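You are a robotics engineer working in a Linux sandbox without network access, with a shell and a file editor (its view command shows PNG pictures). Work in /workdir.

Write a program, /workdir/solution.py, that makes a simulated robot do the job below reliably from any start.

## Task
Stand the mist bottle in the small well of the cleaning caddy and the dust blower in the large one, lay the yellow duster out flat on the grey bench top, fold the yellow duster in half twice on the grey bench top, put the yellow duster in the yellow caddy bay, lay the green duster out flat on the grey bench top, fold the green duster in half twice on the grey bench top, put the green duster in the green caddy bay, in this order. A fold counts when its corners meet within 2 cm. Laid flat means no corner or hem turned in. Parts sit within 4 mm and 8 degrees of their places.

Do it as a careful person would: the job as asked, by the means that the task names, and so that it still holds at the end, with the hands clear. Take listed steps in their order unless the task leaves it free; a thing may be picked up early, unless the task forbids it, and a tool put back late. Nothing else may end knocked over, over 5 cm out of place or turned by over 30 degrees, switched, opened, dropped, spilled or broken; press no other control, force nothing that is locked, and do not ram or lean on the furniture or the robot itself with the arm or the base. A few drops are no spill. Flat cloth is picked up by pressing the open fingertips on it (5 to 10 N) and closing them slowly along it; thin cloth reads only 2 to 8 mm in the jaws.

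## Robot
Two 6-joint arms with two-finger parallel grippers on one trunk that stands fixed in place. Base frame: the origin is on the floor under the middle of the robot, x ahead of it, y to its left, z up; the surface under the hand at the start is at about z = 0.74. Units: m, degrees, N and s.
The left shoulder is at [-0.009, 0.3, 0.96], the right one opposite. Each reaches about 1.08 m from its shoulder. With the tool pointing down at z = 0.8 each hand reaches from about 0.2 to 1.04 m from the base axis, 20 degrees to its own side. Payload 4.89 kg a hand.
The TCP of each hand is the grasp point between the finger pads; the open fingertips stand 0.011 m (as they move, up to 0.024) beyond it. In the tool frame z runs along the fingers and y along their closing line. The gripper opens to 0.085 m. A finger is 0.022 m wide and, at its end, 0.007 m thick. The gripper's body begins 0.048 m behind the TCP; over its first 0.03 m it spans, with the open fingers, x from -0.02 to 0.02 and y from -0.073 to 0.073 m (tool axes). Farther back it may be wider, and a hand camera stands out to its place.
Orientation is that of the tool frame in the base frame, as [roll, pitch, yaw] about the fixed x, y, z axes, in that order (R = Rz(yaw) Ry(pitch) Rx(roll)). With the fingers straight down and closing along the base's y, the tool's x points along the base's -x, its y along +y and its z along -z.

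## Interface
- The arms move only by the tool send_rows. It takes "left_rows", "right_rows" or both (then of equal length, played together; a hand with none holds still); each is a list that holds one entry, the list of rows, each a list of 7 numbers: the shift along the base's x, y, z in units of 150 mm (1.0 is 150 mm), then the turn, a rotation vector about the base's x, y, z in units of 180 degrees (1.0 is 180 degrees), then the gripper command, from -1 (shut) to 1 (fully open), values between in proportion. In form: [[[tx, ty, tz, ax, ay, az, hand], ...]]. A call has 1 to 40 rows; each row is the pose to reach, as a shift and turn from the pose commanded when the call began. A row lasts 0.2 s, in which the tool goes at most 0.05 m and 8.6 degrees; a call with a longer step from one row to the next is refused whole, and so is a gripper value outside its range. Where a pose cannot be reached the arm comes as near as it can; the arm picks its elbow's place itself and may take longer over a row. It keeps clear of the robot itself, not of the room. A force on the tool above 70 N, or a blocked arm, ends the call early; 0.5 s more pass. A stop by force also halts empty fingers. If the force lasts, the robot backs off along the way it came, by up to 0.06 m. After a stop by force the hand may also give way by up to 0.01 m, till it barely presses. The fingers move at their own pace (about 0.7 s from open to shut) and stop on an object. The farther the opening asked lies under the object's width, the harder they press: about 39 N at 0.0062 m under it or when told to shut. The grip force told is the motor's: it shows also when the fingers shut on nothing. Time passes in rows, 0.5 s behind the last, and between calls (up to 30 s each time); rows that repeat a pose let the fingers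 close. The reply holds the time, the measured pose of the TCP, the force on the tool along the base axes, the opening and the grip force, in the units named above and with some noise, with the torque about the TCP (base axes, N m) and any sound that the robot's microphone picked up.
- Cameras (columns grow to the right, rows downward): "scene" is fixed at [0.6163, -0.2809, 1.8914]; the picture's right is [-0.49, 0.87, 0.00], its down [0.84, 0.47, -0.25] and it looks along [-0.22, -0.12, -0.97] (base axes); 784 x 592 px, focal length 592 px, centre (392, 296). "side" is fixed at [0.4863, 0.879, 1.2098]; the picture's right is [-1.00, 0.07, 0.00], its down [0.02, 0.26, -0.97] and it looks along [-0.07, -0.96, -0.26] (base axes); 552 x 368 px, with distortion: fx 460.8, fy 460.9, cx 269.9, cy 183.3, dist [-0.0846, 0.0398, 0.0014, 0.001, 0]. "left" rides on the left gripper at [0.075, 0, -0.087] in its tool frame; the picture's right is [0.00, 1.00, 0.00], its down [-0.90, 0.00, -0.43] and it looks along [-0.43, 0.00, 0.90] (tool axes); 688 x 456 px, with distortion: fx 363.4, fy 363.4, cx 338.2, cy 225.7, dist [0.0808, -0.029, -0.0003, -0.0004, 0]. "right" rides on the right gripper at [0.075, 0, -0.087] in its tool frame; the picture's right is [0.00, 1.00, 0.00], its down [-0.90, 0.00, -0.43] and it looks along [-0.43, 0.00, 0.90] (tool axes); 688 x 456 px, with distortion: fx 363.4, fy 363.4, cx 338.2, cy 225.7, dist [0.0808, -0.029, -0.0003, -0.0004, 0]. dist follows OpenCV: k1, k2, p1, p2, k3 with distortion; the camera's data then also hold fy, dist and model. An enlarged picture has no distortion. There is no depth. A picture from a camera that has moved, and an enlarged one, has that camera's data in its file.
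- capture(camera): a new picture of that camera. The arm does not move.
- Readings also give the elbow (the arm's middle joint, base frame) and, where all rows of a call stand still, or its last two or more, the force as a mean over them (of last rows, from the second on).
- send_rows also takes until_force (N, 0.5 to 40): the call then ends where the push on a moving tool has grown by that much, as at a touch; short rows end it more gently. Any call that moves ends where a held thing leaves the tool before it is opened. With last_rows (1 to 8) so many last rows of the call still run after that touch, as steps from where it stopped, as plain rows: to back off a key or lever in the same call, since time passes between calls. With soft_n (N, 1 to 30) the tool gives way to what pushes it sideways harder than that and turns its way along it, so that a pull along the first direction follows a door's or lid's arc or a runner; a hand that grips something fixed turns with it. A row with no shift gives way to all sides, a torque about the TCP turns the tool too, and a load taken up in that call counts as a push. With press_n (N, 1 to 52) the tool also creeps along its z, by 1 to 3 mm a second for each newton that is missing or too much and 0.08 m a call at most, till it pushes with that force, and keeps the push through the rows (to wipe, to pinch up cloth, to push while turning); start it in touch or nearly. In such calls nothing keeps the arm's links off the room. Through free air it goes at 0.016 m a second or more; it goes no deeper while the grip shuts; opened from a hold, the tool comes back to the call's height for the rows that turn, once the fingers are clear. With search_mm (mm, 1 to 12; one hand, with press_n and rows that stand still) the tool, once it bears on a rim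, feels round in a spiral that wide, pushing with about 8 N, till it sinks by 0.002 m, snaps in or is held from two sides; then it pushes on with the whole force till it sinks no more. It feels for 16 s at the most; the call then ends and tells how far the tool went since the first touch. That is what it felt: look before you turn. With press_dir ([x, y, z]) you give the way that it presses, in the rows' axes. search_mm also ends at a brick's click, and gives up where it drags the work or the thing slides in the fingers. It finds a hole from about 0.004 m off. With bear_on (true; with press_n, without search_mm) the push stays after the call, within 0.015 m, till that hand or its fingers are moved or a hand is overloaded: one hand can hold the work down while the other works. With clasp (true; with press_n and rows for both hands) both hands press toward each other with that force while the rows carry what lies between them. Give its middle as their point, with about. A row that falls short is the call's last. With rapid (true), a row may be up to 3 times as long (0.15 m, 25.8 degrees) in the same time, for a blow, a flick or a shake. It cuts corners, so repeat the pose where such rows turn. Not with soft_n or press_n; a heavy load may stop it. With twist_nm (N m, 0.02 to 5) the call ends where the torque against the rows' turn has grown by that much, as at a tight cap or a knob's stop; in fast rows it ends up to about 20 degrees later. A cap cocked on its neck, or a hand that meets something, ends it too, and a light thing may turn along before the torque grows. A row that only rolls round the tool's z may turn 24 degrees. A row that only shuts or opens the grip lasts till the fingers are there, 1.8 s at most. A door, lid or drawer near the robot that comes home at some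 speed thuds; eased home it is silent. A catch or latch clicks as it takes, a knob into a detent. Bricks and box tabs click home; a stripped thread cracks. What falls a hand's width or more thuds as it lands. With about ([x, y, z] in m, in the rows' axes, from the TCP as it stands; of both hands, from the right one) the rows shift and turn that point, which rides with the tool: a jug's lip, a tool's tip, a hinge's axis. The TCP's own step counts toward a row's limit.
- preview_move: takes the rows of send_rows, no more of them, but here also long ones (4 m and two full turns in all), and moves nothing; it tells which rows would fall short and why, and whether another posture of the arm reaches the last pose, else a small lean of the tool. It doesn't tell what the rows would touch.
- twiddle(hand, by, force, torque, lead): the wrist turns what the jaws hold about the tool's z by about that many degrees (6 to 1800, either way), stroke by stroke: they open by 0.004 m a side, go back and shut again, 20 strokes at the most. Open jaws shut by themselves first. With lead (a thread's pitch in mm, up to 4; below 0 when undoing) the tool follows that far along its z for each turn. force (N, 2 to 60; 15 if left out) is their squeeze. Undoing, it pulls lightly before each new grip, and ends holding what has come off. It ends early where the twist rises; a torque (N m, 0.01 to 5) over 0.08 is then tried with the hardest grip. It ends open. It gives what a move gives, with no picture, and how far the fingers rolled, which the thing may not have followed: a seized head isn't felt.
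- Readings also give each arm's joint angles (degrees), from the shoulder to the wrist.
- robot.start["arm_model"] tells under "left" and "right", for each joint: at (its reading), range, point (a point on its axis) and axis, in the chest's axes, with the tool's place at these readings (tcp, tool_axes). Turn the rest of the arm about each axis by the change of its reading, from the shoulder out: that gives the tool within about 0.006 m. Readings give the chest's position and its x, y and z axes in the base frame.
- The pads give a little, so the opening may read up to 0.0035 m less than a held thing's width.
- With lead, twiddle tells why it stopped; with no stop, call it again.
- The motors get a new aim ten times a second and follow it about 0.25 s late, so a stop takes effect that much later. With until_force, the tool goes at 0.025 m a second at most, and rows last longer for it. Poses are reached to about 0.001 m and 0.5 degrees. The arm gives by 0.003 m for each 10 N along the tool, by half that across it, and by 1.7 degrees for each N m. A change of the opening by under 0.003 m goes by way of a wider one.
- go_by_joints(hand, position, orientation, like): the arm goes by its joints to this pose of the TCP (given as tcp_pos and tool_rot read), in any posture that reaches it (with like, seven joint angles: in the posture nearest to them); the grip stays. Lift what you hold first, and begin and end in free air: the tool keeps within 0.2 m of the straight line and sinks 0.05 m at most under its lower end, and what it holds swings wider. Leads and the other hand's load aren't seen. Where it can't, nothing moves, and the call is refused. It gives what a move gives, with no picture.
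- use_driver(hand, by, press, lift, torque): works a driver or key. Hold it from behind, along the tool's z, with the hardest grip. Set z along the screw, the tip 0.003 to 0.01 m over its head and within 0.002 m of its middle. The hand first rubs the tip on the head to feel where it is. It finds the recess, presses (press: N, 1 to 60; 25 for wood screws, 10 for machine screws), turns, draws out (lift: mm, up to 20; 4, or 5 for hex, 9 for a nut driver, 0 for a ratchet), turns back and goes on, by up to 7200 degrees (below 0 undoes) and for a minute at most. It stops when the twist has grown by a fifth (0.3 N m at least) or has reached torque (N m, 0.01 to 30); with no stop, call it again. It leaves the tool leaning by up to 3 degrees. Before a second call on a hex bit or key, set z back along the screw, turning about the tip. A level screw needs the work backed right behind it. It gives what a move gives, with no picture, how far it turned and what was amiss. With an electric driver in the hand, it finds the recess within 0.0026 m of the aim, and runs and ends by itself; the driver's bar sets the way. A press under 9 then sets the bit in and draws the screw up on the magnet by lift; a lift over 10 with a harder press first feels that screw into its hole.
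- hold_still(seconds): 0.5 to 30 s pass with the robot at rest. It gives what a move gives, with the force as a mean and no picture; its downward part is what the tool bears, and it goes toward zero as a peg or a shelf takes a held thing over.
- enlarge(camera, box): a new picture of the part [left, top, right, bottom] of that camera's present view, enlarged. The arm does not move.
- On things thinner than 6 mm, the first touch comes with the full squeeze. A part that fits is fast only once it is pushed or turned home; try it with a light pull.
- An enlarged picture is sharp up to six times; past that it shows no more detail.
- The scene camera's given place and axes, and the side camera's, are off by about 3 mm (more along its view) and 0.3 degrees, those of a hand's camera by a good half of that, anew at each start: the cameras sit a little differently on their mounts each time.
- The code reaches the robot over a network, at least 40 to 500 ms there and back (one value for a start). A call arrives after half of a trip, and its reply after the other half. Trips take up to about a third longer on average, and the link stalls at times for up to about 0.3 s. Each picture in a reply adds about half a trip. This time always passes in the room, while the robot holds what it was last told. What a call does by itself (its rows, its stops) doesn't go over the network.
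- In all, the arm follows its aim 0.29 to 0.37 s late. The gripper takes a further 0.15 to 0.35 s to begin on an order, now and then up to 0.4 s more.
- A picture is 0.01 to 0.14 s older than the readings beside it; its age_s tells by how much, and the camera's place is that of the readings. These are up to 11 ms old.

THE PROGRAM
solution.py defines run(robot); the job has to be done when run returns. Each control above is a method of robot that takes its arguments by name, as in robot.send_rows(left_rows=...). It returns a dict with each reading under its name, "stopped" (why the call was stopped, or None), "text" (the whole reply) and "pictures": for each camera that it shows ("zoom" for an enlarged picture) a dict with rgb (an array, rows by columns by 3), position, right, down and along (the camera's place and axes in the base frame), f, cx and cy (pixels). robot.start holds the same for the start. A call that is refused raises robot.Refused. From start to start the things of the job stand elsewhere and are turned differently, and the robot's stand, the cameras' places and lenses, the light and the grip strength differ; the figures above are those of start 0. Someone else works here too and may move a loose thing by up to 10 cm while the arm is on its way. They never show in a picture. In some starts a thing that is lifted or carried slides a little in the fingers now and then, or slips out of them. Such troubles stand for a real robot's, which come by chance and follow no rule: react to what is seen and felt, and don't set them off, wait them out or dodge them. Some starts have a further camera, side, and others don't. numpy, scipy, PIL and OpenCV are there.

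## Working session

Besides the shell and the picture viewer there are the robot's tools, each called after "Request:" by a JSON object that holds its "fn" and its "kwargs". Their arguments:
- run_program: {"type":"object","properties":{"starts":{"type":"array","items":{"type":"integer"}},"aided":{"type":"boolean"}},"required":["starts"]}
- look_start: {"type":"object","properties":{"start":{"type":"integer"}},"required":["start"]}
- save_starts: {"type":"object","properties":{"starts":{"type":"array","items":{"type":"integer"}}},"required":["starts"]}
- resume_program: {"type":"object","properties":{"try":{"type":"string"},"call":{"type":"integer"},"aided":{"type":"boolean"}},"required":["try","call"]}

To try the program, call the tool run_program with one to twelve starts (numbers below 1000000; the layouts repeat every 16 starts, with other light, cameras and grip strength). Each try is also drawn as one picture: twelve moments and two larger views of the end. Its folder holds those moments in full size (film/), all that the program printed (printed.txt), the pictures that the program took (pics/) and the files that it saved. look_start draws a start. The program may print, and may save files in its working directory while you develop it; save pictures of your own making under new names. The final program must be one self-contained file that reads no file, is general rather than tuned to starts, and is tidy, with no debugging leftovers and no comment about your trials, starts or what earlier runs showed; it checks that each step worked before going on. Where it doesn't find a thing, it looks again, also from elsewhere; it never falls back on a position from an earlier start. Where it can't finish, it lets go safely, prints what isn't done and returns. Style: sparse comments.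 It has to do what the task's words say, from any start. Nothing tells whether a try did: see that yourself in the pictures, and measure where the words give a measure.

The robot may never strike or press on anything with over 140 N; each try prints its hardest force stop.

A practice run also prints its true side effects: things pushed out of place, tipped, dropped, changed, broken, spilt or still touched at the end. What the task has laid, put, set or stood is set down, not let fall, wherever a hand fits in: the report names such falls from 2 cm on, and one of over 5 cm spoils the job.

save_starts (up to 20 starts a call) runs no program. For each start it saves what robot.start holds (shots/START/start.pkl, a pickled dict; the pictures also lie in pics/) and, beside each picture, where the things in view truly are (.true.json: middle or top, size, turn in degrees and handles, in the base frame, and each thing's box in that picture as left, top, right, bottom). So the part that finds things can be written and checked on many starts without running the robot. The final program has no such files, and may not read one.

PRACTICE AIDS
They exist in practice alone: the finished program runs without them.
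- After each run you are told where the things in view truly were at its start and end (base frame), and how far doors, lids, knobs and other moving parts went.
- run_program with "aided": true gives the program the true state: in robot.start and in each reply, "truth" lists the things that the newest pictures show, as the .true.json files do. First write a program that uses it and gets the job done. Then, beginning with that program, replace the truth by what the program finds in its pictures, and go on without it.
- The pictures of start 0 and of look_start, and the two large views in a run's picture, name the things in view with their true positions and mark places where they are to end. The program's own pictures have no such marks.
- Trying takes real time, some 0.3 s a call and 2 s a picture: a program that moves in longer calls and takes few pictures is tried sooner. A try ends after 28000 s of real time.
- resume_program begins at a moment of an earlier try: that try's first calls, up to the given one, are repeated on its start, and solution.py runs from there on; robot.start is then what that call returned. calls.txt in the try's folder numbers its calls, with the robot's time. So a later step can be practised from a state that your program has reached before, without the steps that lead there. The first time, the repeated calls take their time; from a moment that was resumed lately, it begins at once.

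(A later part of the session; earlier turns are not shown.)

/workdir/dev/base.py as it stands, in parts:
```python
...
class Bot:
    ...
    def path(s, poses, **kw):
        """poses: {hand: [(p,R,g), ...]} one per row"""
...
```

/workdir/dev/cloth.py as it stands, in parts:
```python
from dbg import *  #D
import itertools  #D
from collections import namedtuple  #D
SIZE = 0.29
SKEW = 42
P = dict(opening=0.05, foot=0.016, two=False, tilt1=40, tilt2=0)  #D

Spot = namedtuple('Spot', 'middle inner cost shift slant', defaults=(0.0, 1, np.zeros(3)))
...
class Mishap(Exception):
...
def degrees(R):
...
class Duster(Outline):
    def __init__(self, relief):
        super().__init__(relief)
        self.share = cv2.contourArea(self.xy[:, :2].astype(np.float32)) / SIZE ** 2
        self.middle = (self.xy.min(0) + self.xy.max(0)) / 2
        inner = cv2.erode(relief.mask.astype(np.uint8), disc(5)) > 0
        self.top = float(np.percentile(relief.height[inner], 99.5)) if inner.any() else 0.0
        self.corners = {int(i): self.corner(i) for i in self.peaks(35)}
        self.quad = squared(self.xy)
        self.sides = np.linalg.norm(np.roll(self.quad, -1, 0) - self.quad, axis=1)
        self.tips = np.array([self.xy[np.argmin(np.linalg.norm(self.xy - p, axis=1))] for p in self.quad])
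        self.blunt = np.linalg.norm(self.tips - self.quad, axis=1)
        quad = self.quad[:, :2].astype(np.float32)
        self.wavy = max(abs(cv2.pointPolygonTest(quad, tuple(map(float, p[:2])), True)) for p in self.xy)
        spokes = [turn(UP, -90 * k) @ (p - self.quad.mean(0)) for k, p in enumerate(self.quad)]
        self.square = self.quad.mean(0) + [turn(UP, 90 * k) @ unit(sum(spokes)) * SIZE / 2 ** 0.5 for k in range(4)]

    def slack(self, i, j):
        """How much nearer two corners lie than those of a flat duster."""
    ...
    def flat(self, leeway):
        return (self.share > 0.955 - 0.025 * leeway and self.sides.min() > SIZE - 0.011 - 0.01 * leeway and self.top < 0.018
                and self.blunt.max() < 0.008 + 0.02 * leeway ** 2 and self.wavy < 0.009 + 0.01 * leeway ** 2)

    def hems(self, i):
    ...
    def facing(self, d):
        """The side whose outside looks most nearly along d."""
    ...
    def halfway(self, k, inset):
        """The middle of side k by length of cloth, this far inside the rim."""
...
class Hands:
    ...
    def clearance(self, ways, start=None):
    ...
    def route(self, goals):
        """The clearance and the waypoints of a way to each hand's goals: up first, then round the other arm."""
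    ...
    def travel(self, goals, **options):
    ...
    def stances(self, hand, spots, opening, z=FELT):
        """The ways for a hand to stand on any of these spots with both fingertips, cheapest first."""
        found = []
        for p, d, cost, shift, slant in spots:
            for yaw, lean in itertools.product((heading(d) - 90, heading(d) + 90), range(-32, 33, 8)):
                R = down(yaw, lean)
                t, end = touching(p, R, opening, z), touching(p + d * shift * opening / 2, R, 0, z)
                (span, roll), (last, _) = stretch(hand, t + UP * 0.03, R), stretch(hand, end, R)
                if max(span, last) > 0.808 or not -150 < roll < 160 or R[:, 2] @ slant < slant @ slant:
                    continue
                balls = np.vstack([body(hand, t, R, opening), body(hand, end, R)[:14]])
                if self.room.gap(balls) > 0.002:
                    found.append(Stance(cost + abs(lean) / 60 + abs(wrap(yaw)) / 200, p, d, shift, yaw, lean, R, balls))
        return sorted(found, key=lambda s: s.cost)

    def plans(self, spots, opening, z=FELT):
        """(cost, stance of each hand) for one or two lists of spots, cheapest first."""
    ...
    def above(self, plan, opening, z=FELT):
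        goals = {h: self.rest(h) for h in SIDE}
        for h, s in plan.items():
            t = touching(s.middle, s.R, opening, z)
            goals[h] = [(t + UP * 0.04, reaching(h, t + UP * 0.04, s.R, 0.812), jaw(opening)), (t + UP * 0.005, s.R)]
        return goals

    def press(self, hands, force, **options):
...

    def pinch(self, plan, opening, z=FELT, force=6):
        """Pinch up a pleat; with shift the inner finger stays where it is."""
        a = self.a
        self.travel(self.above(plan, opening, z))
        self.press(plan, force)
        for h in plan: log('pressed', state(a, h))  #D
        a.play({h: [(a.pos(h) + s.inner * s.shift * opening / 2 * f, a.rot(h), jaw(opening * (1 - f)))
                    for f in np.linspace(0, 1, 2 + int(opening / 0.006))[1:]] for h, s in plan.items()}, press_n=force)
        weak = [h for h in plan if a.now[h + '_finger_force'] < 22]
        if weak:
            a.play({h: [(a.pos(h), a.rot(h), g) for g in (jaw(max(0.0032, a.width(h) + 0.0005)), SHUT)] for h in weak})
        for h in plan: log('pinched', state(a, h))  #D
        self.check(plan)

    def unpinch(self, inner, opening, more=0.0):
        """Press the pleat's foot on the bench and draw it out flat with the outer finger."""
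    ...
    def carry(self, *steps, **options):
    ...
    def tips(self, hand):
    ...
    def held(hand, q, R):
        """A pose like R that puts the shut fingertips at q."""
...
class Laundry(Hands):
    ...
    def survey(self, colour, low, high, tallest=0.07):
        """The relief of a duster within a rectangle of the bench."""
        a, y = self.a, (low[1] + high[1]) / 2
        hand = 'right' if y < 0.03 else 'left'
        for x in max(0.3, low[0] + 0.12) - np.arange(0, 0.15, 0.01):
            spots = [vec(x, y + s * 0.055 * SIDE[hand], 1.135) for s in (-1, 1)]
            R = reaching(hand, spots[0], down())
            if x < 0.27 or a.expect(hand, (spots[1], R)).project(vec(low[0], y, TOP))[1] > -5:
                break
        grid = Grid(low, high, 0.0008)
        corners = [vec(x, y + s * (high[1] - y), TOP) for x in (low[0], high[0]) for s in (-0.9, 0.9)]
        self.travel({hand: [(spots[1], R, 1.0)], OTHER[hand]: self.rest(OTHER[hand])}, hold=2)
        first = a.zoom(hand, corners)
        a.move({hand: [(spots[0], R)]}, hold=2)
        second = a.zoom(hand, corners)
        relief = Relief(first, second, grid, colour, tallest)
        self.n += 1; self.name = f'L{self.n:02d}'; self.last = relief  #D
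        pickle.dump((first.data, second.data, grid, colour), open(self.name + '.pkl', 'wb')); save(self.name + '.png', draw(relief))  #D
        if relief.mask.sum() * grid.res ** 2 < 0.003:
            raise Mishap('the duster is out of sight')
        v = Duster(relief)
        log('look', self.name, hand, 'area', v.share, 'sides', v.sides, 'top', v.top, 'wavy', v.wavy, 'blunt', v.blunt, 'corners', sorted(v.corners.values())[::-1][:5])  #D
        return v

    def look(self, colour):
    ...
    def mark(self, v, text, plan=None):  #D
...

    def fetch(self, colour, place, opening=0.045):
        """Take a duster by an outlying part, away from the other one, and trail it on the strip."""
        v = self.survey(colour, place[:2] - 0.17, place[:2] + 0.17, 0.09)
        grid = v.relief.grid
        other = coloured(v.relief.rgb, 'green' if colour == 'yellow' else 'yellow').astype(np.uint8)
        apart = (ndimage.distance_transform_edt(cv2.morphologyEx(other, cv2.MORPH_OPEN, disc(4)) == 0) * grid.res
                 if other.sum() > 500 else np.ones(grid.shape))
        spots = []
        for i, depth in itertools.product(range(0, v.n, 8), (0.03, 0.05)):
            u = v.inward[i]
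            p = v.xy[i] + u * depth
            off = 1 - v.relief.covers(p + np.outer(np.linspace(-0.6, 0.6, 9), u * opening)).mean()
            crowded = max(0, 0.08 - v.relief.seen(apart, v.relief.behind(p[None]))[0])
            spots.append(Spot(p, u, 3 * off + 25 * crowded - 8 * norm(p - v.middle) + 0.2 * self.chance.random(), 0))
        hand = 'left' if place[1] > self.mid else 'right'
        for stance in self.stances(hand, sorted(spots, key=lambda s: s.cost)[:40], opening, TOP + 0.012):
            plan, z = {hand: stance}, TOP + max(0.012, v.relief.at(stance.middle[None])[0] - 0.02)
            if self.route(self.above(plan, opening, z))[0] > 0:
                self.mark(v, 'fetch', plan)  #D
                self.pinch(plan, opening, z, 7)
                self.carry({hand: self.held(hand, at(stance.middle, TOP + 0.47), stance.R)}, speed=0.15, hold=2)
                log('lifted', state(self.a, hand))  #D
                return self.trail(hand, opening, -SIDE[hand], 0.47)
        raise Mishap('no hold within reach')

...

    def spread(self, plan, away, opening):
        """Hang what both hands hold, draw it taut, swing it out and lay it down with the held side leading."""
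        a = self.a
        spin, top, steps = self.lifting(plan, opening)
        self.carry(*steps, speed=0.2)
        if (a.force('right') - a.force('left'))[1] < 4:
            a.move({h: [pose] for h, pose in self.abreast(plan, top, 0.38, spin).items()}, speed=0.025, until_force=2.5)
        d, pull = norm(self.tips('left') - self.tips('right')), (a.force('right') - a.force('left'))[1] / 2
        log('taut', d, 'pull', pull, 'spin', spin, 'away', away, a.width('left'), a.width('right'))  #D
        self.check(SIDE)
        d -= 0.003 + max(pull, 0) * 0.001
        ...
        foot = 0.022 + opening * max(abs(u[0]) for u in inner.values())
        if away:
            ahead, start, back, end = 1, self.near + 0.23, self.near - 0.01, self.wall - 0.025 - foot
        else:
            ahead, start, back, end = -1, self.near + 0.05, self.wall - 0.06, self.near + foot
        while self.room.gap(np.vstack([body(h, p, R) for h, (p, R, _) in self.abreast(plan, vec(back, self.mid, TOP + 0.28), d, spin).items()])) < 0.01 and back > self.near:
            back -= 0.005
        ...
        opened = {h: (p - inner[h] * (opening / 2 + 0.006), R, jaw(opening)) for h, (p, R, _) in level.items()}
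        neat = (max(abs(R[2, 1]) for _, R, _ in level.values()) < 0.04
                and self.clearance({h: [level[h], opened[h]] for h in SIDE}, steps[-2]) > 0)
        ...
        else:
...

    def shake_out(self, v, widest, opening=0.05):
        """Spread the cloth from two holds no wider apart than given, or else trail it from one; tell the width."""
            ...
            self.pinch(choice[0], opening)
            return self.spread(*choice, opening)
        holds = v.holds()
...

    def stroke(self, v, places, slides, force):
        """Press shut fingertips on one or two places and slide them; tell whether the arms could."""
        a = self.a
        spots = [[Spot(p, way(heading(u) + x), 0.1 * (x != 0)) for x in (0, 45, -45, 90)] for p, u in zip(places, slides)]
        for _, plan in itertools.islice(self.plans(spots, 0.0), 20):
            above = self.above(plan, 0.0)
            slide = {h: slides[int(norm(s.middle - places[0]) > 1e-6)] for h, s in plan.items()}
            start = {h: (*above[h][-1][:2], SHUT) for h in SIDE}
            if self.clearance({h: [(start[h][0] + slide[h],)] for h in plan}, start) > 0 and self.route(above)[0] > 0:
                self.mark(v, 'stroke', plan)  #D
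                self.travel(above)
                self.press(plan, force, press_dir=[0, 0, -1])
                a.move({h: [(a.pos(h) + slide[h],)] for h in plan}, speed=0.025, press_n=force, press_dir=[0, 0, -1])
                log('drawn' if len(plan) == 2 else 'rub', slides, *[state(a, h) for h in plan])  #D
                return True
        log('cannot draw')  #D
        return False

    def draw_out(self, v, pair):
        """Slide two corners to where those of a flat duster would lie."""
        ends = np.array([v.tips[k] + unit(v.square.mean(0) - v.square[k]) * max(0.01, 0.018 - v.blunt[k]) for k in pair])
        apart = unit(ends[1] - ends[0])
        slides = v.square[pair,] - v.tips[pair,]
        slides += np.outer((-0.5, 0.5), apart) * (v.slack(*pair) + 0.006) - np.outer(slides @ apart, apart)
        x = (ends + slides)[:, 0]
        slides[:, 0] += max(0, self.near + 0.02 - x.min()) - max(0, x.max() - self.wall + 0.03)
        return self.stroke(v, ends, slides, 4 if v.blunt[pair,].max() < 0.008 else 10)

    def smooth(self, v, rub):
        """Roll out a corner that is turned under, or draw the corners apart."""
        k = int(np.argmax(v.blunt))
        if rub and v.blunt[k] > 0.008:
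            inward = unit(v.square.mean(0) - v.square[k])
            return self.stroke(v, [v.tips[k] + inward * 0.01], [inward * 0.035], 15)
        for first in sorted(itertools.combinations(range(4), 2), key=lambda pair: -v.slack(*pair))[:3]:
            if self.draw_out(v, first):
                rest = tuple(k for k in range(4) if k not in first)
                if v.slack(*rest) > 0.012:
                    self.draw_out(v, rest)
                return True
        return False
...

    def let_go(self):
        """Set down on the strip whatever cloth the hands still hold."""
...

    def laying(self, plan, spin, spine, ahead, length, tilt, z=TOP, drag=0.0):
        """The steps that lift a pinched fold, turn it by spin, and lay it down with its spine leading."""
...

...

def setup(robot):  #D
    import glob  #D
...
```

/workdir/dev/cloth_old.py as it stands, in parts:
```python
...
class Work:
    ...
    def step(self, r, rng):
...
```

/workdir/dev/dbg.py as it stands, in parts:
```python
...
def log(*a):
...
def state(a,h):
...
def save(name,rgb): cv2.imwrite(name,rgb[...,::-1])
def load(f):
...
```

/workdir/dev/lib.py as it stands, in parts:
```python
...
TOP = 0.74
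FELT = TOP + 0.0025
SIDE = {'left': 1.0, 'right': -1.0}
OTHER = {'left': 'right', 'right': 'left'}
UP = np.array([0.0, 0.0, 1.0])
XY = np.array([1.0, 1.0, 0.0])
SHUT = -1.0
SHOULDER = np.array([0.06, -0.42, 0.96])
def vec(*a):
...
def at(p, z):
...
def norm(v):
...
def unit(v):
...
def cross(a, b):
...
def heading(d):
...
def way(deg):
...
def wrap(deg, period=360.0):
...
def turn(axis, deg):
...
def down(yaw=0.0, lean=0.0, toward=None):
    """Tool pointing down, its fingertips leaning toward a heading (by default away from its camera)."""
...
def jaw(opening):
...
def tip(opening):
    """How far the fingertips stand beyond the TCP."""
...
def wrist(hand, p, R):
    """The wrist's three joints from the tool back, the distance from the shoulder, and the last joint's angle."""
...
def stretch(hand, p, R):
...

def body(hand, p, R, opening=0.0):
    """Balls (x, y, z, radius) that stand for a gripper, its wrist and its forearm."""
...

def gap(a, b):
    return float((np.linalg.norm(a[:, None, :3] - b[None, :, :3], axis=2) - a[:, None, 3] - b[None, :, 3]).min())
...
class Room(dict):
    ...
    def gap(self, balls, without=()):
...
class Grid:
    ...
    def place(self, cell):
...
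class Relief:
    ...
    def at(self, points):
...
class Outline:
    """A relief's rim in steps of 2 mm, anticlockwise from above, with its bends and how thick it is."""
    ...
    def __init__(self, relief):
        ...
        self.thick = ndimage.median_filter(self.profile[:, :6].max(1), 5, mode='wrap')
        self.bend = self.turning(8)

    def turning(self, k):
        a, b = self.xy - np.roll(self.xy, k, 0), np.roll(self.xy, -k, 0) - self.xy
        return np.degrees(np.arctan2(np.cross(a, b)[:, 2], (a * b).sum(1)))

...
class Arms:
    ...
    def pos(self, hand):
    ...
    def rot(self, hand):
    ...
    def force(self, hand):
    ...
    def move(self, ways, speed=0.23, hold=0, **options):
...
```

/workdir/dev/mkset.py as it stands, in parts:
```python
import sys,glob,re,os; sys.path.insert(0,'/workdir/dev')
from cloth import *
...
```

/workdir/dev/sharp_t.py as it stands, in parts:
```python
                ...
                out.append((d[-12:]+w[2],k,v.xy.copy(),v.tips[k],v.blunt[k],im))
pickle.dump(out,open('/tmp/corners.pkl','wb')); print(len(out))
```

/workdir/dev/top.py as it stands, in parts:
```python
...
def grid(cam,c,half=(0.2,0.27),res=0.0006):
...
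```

View /tmp/m.png

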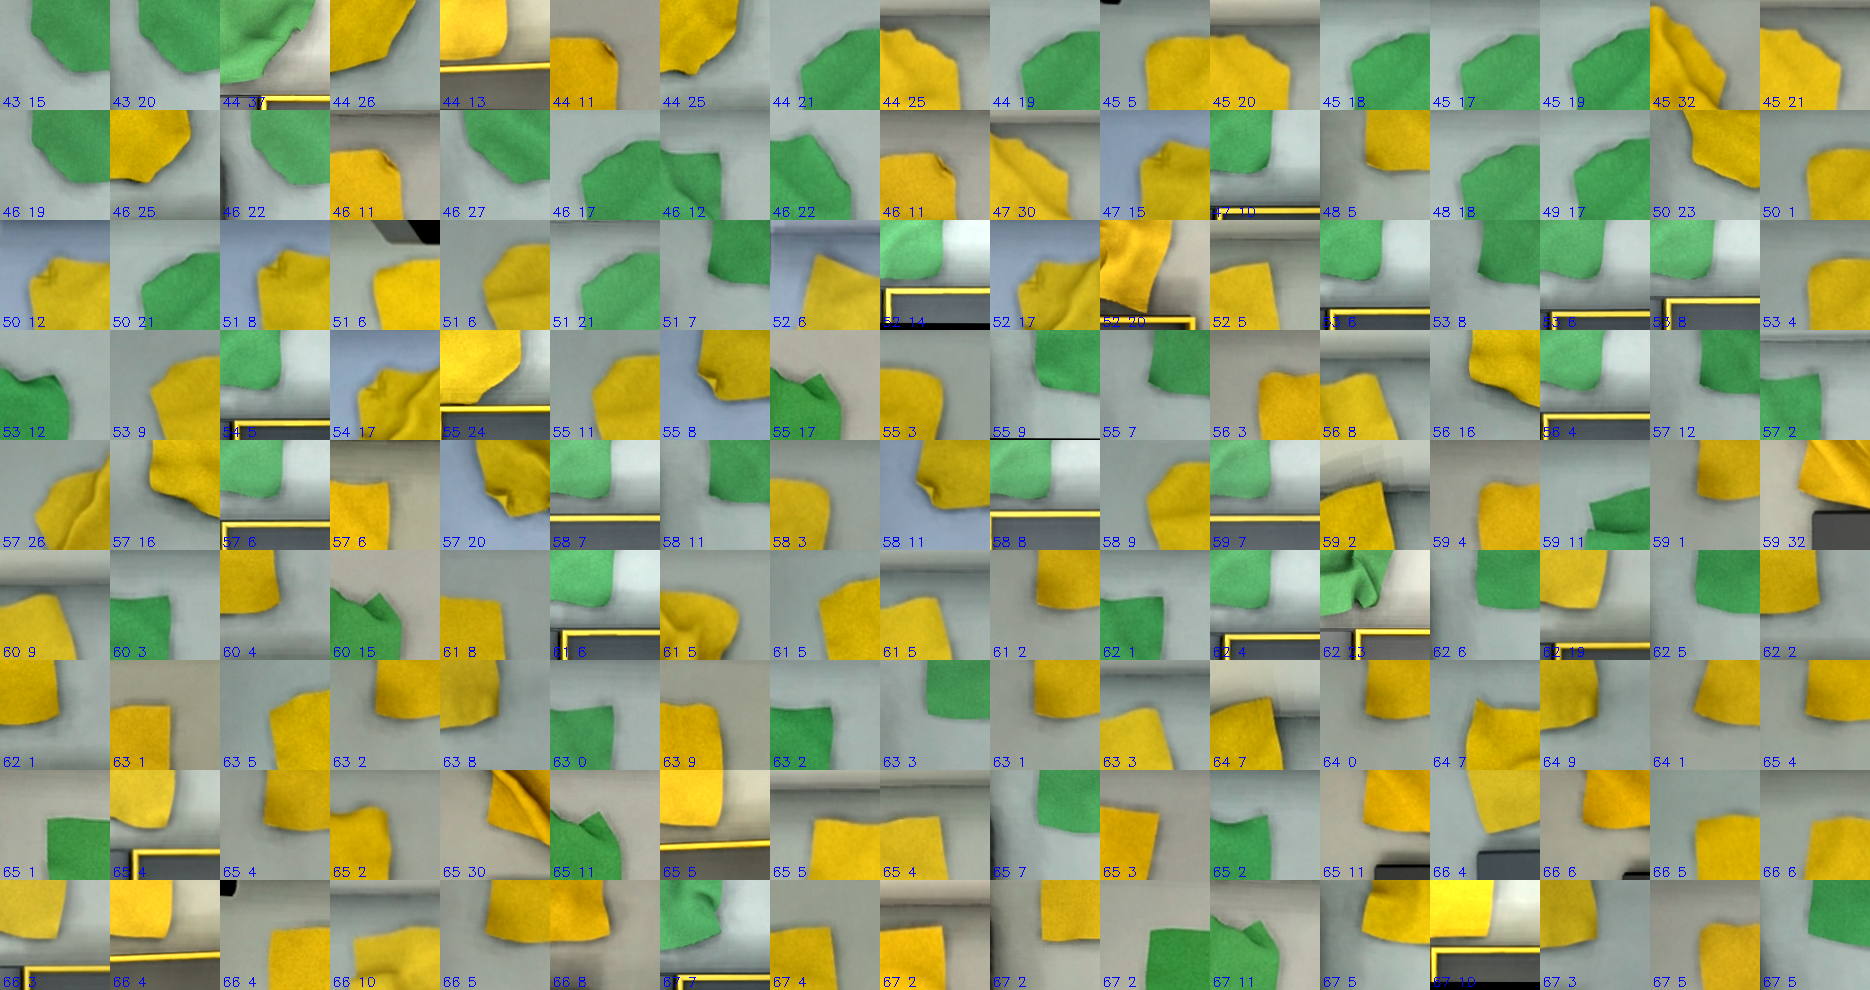

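```bash
cd /workdir && cat > /tmp/s3.py <<'EOF'
import sys; sys.path.insert(0,'/workdir/dev')
from mkset import *
out=pickle.load(open('/tmp/corners.pkl','rb'))
def turning(xy,k):
    a, b = xy - np.roll(xy, k, 0), np.roll(xy, -k, 0) - xy
    return np.degrees(np.arctan2(np.cross(a, b)[:, 2], (a * b).sum(1)))
flats={}
if os.path.exists('/tmp/flats.pkl'): flats=pickle.load(open('/tmp/flats.pkl','rb'))
res=[]
for name,k,xy,tip_,bl,im in out:
    if name not in flats:
        f=[f for f in glob.glob('/tmp/set/01[78]*'+name[-3:]+'.pkl') if f[:-8].endswith(name[:-3].lstrip('s/'))][0]
        r=pickle.load(open(f,'rb')); o=Outline(r); flats[name]=np.c_[r.grid.place(o.cells),np.zeros(o.n)]
    fl=flats[name]
    near=np.linalg.norm(xy-tip_,axis=1)<0.025
    m=np.minimum(turning(fl,3),np.minimum(turning(fl,7),turning(fl,12)))[near].max()
    res.append((m,bl,name,k,im))
pickle.dump(flats,open('/tmp/flats.pkl','wb'))
res.sort(key=lambda r:r[0])
print(np.histogram([r[0] for r in res],bins=np.arange(30,120,5)))
ims=[]
for m,bl,name,k,im in res[70:70+17*7]:
    im=np.clip((im.astype(float)-im.mean())*1.6+140,0,255).astype(np.uint8); cv2.putText(im,f'{m:.0f} {bl*1000:.0f}',(2,106),0,0.45,(0,0,255),1); ims.append(im)
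save('/tmp/m.png',np.vstack([np.hstack(ims[i:i+17]) for i in range(0,len(ims),17)]))
EOF
python3 /tmp/s3.py; df -h /tmp | tail -1
```

```text
(array([ 21,  27,  32,  41,  33,  44,  92, 133, 135, 137,  71,  12,  10,
         2,   0,   0,   0]), array([ 30,  35,  40,  45,  50,  55,  60,  65,  70,  75,  80,  85,  90,
        95, 100, 105, 110, 115]))
/dev/vda        252G  7.2G   74G   9% /
```

View /tmp/m.png

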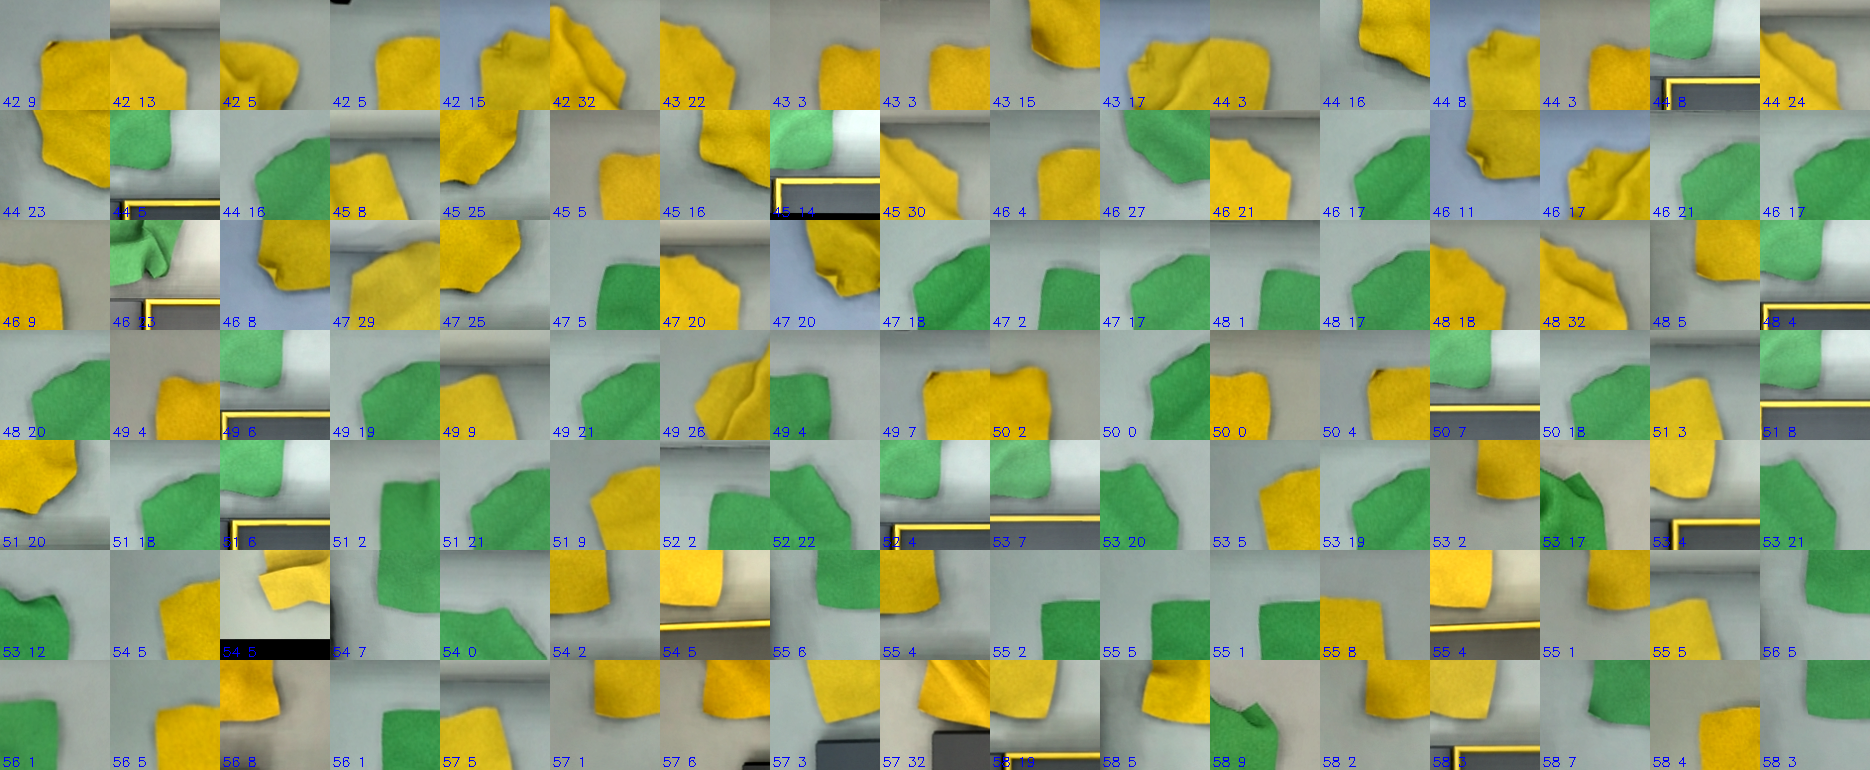

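```bash
cd /workdir && cp dev/cloth.py dev/cloth_018.py && cp dev/lib.py dev/lib_018.py && python3 - <<'EOF'
s=open('dev/lib.py').read()
old=s[s.index("def body(hand"):s.index("def gap(a, b)")]
new='''def gripper(p, R, opening=0.0):
    """Balls (x, y, z, radius) that stand for a gripper with its camera."""
    w, end = opening / 2, tip(opening)
    finger = [(-0.005, w + 0.004, end - 0.006, 0.008), (0.005, w + 0.004, end - 0.006, 0.008), (0, w + 0.004, end - 0.018, 0.012),
              (0, w + 0.008, end - 0.038, 0.015), (0, 0.017 + 0.85 * w, -0.045, 0.018), (0, 0.049 + 0.2 * w, -0.073, 0.017)]
    local = finger + [(x, -y, z, r) for x, y, z, r in finger] + [(0, 0, -0.07, 0.028), (0.08, 0, -0.1, 0.028)]
    local = np.array(local + [(0, 0, z, 0.045) for z in (-0.105, -0.14, -0.18, -0.22, -0.26)])
    return np.c_[p + local[:, :3] @ R.T, local[:, 3]]


def body(hand, p, R, opening=0.0):
    """Balls that stand for a gripper, its wrist and its forearm."""
    joints, span, _ = wrist(hand, p, R)
    shoulder = SHOULDER * vec(1, -SIDE[hand], 1)
    u = unit(joints[2] - shoulder)
    bend = np.sqrt(max(0.0, 0.409 ** 2 - (span / 2) ** 2))
    chain = [*joints, (joints[2] + shoulder) / 2 + bend * unit(UP - u[2] * u)]
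    links = np.vstack([np.linspace(a, b, n, endpoint=False) for a, b, n in zip(chain, chain[1:], (2, 3, 7))])
    links = np.vstack([links, joints[1] + 0.2 * (joints[1] - joints[0])])
    return np.vstack([gripper(p, R, opening), np.c_[links, np.full(len(links), 0.058)]])


'''
s=s.replace(old,new)
s=s.replace('''        self.bend = self.turning(8)

    def turning(self, k):
        a, b = self.xy - np.roll(self.xy, k, 0), np.roll(self.xy, -k, 0) - self.xy
''','''        self.bend = self.turning(self.xy, 8)
        self.keenness = np.min([self.turning(flat, k) for k in (3, 7, 12)], axis=0)

    @staticmethod
    def turning(xy, k):
        a, b = xy - np.roll(xy, k, 0), np.roll(xy, -k, 0) - xy
''')
open('dev/lib.py','w').write(s)

s=open('dev/cloth.py').read()
s=s.replace("SKEW = 42\n","KEEN = 53\n").replace("import itertools  #D","import itertools, functools  #D")
s=s.replace('''        quad = self.quad[:, :2].astype(np.float32)
''','''        self.keen = np.array([self.keenness[np.linalg.norm(self.xy - p, axis=1) < 0.025].max() for p in self.tips])
        quad = self.quad[:, :2].astype(np.float32)
''')
s=s.replace('''        return (self.share > 0.955 - 0.025 * leeway and self.sides.min() > SIZE - 0.011 - 0.01 * leeway and self.top < 0.018
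                and self.blunt.max() < 0.008 + 0.02 * leeway ** 2 and self.wavy < 0.009 + 0.01 * leeway ** 2)''',
'''        return (self.share > 0.955 - 0.025 * leeway and self.sides.min() > SIZE - 0.011 - 0.01 * leeway and self.top < 0.018
                and self.wavy < 0.009 + 0.01 * leeway ** 2 and self.blunt.max() < 0.012 + 0.016 * leeway ** 2
                and ((self.keen > KEEN) | (self.blunt < 0.003 + 0.006 * leeway + 0.02 * leeway ** 4)).all())''')
s=s.replace("range(-32, 33, 8)):\n                R = down(yaw, lean)","range(-40, 41, 8)):\n                R = down(yaw, lean)")
s=s.replace("body(hand, end, R)[:14]","gripper(end, R)")
s=s.replace("(t + UP * 0.005, s.R)]","(t - s.R[:, 2] * 0.005, s.R)]")
s=s.replace("'blunt', v.blunt, 'corners'","'blunt', v.blunt, 'keen', v.keen.round(), 'corners'")
s=s.replace("def spread(self, plan, away, opening):","def spread(self, plan, away, opening, flip):")
s=s.replace("""        if away:
            ahead, start, back, end = 1, self.near + 0.23, self.near - 0.01, self.wall - 0.025 - foot
        else:
            ahead, start, back, end = -1, self.near + 0.05, self.wall - 0.06, self.near + foot""",
"""        if away != flip:
            ahead, start, back, end = 1, self.near + 0.23, self.near - 0.01, self.wall - 0.025 - foot
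        else:
            ahead, start, back, end = -1, self.near + 0.05, self.wall - 0.06, self.near + 0.012 + foot""")
s=s.replace("neat = (max(abs(R[2, 1])","neat = (not flip and max(abs(R[2, 1])")
s=s.replace("def shake_out(self, v, widest, opening=0.05):","def shake_out(self, v, widest, flip, opening=0.05):").replace("self.spread(*choice, opening)","self.spread(*choice, opening, flip)")
old=s[s.index("    def stroke(self"):s.index("    def let_go(self)")]
new='''    def stroke(self, v, places, slides, force):
        """Press shut fingertips on one or two places and slide them, or hold fast with no slide; tell whether the arms could."""
        a = self.a
        spots = [[Spot(p, way(heading(u) + x), 0.1 * (x != 0)) for x in (0, 45, -45, 90)] for p, u in zip(places, slides)]
        for _, plan in itertools.islice(self.plans(spots, 0.0), 20):
            above = self.above(plan, 0.0)
            slide = {h: slides[int(norm(s.middle - places[0]) > 1e-6)] for h, s in plan.items()}
            start = {h: (*above[h][-1][:2], SHUT) for h in SIDE}
            if self.clearance({h: [(start[h][0] + slide[h] - UP * 0.005,)] for h in plan}, start) > 0 and self.route(above)[0] > 0:
                self.mark(v, 'stroke', plan)  #D
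                self.travel(above)
                moving = [h for h in plan if slide[h].any()]
                for h in set(plan) - set(moving):
                    self.press([h], 3 * force, press_dir=[0, 0, -1], bear_on=True)
                self.press(moving, force, press_dir=[0, 0, -1])
                a.move({h: [(a.pos(h) + slide[h],)] for h in moving}, speed=0.025, press_n=force, press_dir=[0, 0, -1])
                log('drawn' if len(moving) == 2 else 'brush' if len(plan) == 2 else 'bare', slides, *[state(a, h) for h in plan])  #D
                a.move({h: [(a.pos(h) + UP * 0.025,)] for h in plan})
                return True
        log('cannot draw')  #D
        return False

    def draw_out(self, v, pair):
        """Slide two corners to where those of a flat duster would lie."""
        ends = np.array([v.tips[k] + unit(v.square.mean(0) - v.square[k]) * (0.016 if v.keen[k] > KEEN else 0.035) for k in pair])
        apart = unit(ends[1] - ends[0])
        slides = v.square[pair,] - v.tips[pair,]
        slides += np.outer((-0.5, 0.5), apart) * (v.slack(*pair) + 0.006) - np.outer(slides @ apart, apart)
        x = (v.tips[pair,] + slides)[:, 0]
        slides[:, 0] += max(0, self.near + 0.02 - x.min()) - max(0, x.max() - self.wall + 0.03)
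        return self.stroke(v, ends, slides, 4)

    def smooth(self, v):
        for first in sorted(itertools.combinations(range(4), 2), key=lambda pair: -v.slack(*pair))[:3]:
            if self.draw_out(v, first):
                rest = tuple(k for k in range(4) if k not in first)
                if v.slack(*rest) > 0.012:
                    self.draw_out(v, rest)
                return True
        return False

    def brush(self, v, k, angles):
        """Hold the duster's middle and brush outward over corner k, which opens it if it is turned up."""
        depth, out = np.clip(v.blunt[k], 0.008, 0.04), unit(v.square[k] - v.square.mean(0))
        for angle in angles:
            u = turn(UP, angle * np.sign(out[0] * out[1])) @ out
            start = v.tips[k] - out * depth - u * 0.018
            if self.stroke(v, [start, start - u * 0.15], [u * (2 * depth + 0.032), 0 * u], 5):
                return True
        return False

    def flatten(self, colour, tries=60):
        strokes, brushed, rounds, idle, best, width = 0, 0, 0, 0, 0.0, 0.0
        for _ in range(tries):
            try:
                v = self.look(colour)
                if v.flat(np.clip(rounds / 16 - 0.2, 0, 1)):
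                    return v
                flip = False
                if v.share > 0.8 and v.sides.min() > SIZE - 0.075:
                    strokes, rounds, k = strokes + 1, rounds + 1, int(np.argmin(v.keen - 1000 * v.blunt * (v.keen < KEEN)))
                    if v.keen[k] < KEEN and (strokes > 1 or v.share > 0.94):
                        brushed += 1
                        flip = brushed > 2
                        if not flip and self.brush(v, k, (0, 20, 35) if brushed == 1 else (35, -20, 0)):
                            continue
                    if not flip and strokes <= (3 if v.wavy > 0.022 else 6) and self.smooth(v):
                        continue
                diagonal = width > 0.25 and v.share < 0.6
                idle = 0 if v.share > best + 0.05 else idle + (not diagonal or idle == 0)
                strokes, brushed, best = 0, 0, max(best, v.share)
                stuck = idle > (1 if v.share < 0.6 else 3) and v.share < 0.8
                widest = 0.8 * np.ptp(v.xy[:, 1]) if diagonal else 0.315 if v.share > 0.38 else 1.0
                if flip: log('FLIP')  #D
                width = self.shake_out(v, 0 if stuck else widest, flip)
                if flip or not width:
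                    best, idle = 0.0, 0
            except Mishap as e:
                log('MISHAP', e, state(self.a, 'left'), state(self.a, 'right'))  #D
                self.let_go()
                if 'sight' in str(e): break  #D
            if time.time() - T0 > P.get('limit', 1e9): break  #D

'''
s=s.replace(old,new)
old=s[s.index("    def laying(self"):s.index("def setup(robot)")]
new='''    def laying(self, plan, spin, spine, ahead, length, tilt, drag, z=TOP):
        """The steps that lift a pinched fold, turn it by spin, and lay it down with its spine leading."""
        middle = sum(s.middle for s in plan.values()) / len(plan)
        hung = at(spine - ahead * (length + 0.02 + drag), z + length + 0.03)
        steps = [(at(middle, hung[2]), 0, 0), ((at(middle, hung[2]) + hung) / 2, 0.5, 0), (hung, 1, 0),
                 (at(spine - ahead * (length + 0.01 + 0.4 * drag), z + length - 0.005 - drag / 8), 1, 0.2),
                 (at(spine - ahead * 0.025, z + 0.03), 1, 0.8), (at(spine, z + 0.012), 1, 1)]
        return [{h: self.held(h, p + turn(UP, spin * f) @ (s.middle - middle), turn(cross(UP, ahead), tilt * g) @ turn(UP, spin * f) @ s.R)
                 for h, s in plan.items()} for p, f, g in steps]

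    def lay(self, plan, course):
        """Lift what is pinched, draw its ridge taut, lay it down and slip the fingers off it."""
        a = self.a
        self.carry(course(plan)[0], speed=0.1)
        if len(plan) == 2:
            apart = unit((self.tips('left') - self.tips('right')) * XY)
            before = norm(self.tips('left') - self.tips('right'))  #D
            a.move({h: [(a.pos(h) + apart * SIDE[h] * 0.012,)] for h in plan}, speed=0.008, until_force=1.5)
            log('tauten', norm(self.tips('left') - self.tips('right')) - before, (a.force('right') - a.force('left')) @ apart / 2)  #D
        steps = course({h: s._replace(middle=self.tips(h) * XY) for h, s in plan.items()})
        for h in plan: log('hung', state(a, h))  #D
        P.get('peek', lambda: 0)()  #D
        self.carry(*steps[1:3], speed=0.12, hold=2)
        self.carry(*steps[3:], speed=0.1)
        for h in plan: log('laid', state(a, h))  #D
        a.move({h: [(a.pos(h) + UP * 0.012 * abs(a.rot(h)[2, 1]), None, jaw(0.028))] for h in plan}, speed=0.1)
        a.move({h: [(a.pos(h) - a.rot(h)[:, 2] * 0.04 + UP * 0.01,)] for h in plan}, speed=0.1)

    def folding(self, spots, across, spine, ahead, tilt, drag, opening):
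        """How to pinch both ends of a line over the cloth and lay it down as the spine, what lay across now underneath."""
        spin, options = wrap(heading(ahead) - heading(across)), []
        for (cost, plan), part in itertools.product(itertools.islice(self.plans([[s] for s in spots], opening), 40), (1, 0.6, 0.2)):
            course = functools.partial(self.laying, spin=spin, spine=spine, ahead=ahead, length=SIZE / 2 - opening / 2, tilt=tilt * part, drag=drag)
            steps = course(plan)
            bent = max(degrees(step[h][1] @ (turn(UP, spin * f) @ s.R).T) for step, f in zip(steps, (0, 0.5, 1)) for h, s in plan.items())
            if all(-160 < stretch(h, *step[h][:2])[1] < 168 for step in steps for h in plan):
                options.append((cost + bent / 15 - part, plan, course, steps))
        for _, plan, course, steps in sorted(options, key=lambda option: option[0]):
            if self.clearance({h: [s[h] for s in steps] for h in plan}, steps[0]) > 0 and self.route(self.above(plan, opening))[0] > 0:
                log('tilt', course.keywords['tilt'], _, {h: (s.yaw, s.lean) for h, s in plan.items()}, [round(degrees(s[h][1] @ plan[h].R.T)) for h in plan for s in steps[2::3]])  #D
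                return plan, course
        raise Mishap('the fold is out of reach')

    def first_fold(self, v, proud, opening=0.04):
        """Fold the duster into a strip that points at the robot, its spine on the right."""
        k = v.facing(way(-90))
        ends = [v.halfway(k + j, 0.014) for j in (1, 3)]
        across = unit(cross(ends[0] - ends[1], UP))
        plan, course = self.folding([Spot(p - across * proud / 2, across, 0, 0) for p in ends], across,
                                    vec(self.near + 0.165, self.mid - 0.07, 0), way(-90), 20, 0.07, opening)
        self.mark(v, 'fold', plan)  #D
        self.pinch(plan, opening, force=9)
        self.lay(plan, course)

    def bare(self, v):
        """Push the upper hem back a little at the strip's middle, so that fingertips find the lower one."""
        k = v.facing(way(90))
        return self.stroke(v, [v.halfway(k, 0.016)], [cross(UP, unit(v.quad[(k + 1) % 4] - v.quad[k])) * 0.011], 3)

    def second_fold(self, v, anyway, opening=0.04):
        """Fold the strip, if the pinch at its open side takes both layers; tell whether it was folded."""
        k = v.facing(way(-90))
        spine, edge = v.halfway(k, 0.0), v.halfway(k + 2, 0.0)
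        u = unit(spine - edge)
        across = cross(u, UP)
        spots = [Spot(spine - u * 0.009, across, 0, 0, -u * 0.13), Spot(edge + u * 0.013, across, 0, 0, u * 0.33)]
        plan, course = self.folding(spots, across, vec(self.near + 0.04, self.mid, 0), way(180), P['tilt2'], 0.07, opening)
        self.mark(v, 'fold', plan)  #D
        hand = min(plan, key=lambda h: norm(plan[h].middle - edge))
        self.pinch({hand: plan[hand]}, opening, force=9)
        log('CATCH', self.a.width(hand))  #D
        if self.a.width(hand) < 0.003 and not anyway:
            self.unpinch({hand: 0 * u}, opening)
            return False
        self.pinch({OTHER[hand]: plan[OTHER[hand]]}, opening, force=9, alone=False)
        self.lay(plan, course)
        return True

    def stow(self, v, bay, opening=0.065):
        k = v.facing(way(180))
        inner = cross(UP, unit(v.quad[(k + 1) % 4] - v.quad[k]))
        _, plan = next(self.plans([[Spot(v.halfway(k, 0.02), inner)]], opening, FELT + 0.006))
        self.mark(v, 'stow', plan); log('stance', {h: (s.yaw, s.lean) for h, s in plan.items()})  #D
        self.pinch(plan, opening, FELT + 0.006, force=9)
        plan, ahead = {h: s._replace(middle=self.tips(h) * XY) for h, s in plan.items()}, way(180)
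        self.lay(plan, functools.partial(self.laying, spin=-heading(inner), spine=bay + ahead * 0.05, ahead=ahead, length=0.11, tilt=0, drag=0, z=TOP + 0.01))


'''
s=s.replace(old,new)
s=s.replace('''    def pinch(self, plan, opening, z=FELT, force=6):
        """Pinch up a pleat; with shift the inner finger stays where it is."""
        a = self.a
        self.travel(self.above(plan, opening, z))
''','''    def pinch(self, plan, opening, z=FELT, force=6, alone=True):
        """Pinch up a pleat; with shift the inner finger stays where it is."""
        a = self.a
        self.travel({h: goal for h, goal in self.above(plan, opening, z).items() if alone or h in plan})
''')
s=s.replace("def fetch(self, colour, place, opening=0.045):","def fetch(self, colour, place, toward=None, opening=0.045):")
s=s.replace("            spots.append(Spot(p, u, 3 * off + 25 * crowded - 8 * norm(p - v.middle) + 0.2 * self.chance.random(), 0))",
"            out = norm(p - v.middle) if toward is None else 3 * (p - v.middle) @ toward\n            spots.append(Spot(p, u, 3 * off + 25 * crowded - 8 * out + 0.2 * self.chance.random(), 0))")
open('dev/cloth.py','w').write(s)
EOF
cat > /tmp/t.py <<'EOF'
import sys; sys.path.insert(0,'/workdir/dev')
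from lib import *
E=lambda r:Rot.from_euler('xyz',r,degrees=True).as_matrix()
print(gap(body('left',vec(0.8059, 0.0018, 0.7658),E([-178.3, -0.5, -177.9])),body('right',vec(0.7441, -0.0735, 0.7679),E([-178.1, 25.1, -60.4]))))
print(gap(body('left',vec(0.8749, 0.032, 0.7665),E([-179.7, 0.5, 151.1])),body('right',vec(0.883, -0.0814, 0.7676),E([179.1, 8.1, -156.1]))))
print(gap(body('left',vec(0.8113, 0.0341, 0.7703),E([179.4, 23.9, 73.6])),body('right',vec(0.8138, -0.0303, 0.7664),E([-179.8, 0.2, 153.8]))))
EOF
python3 /tmp/t.py
```

```text
0.0003597529807356781
-0.0022070798147916584
0.005601062144005495
```

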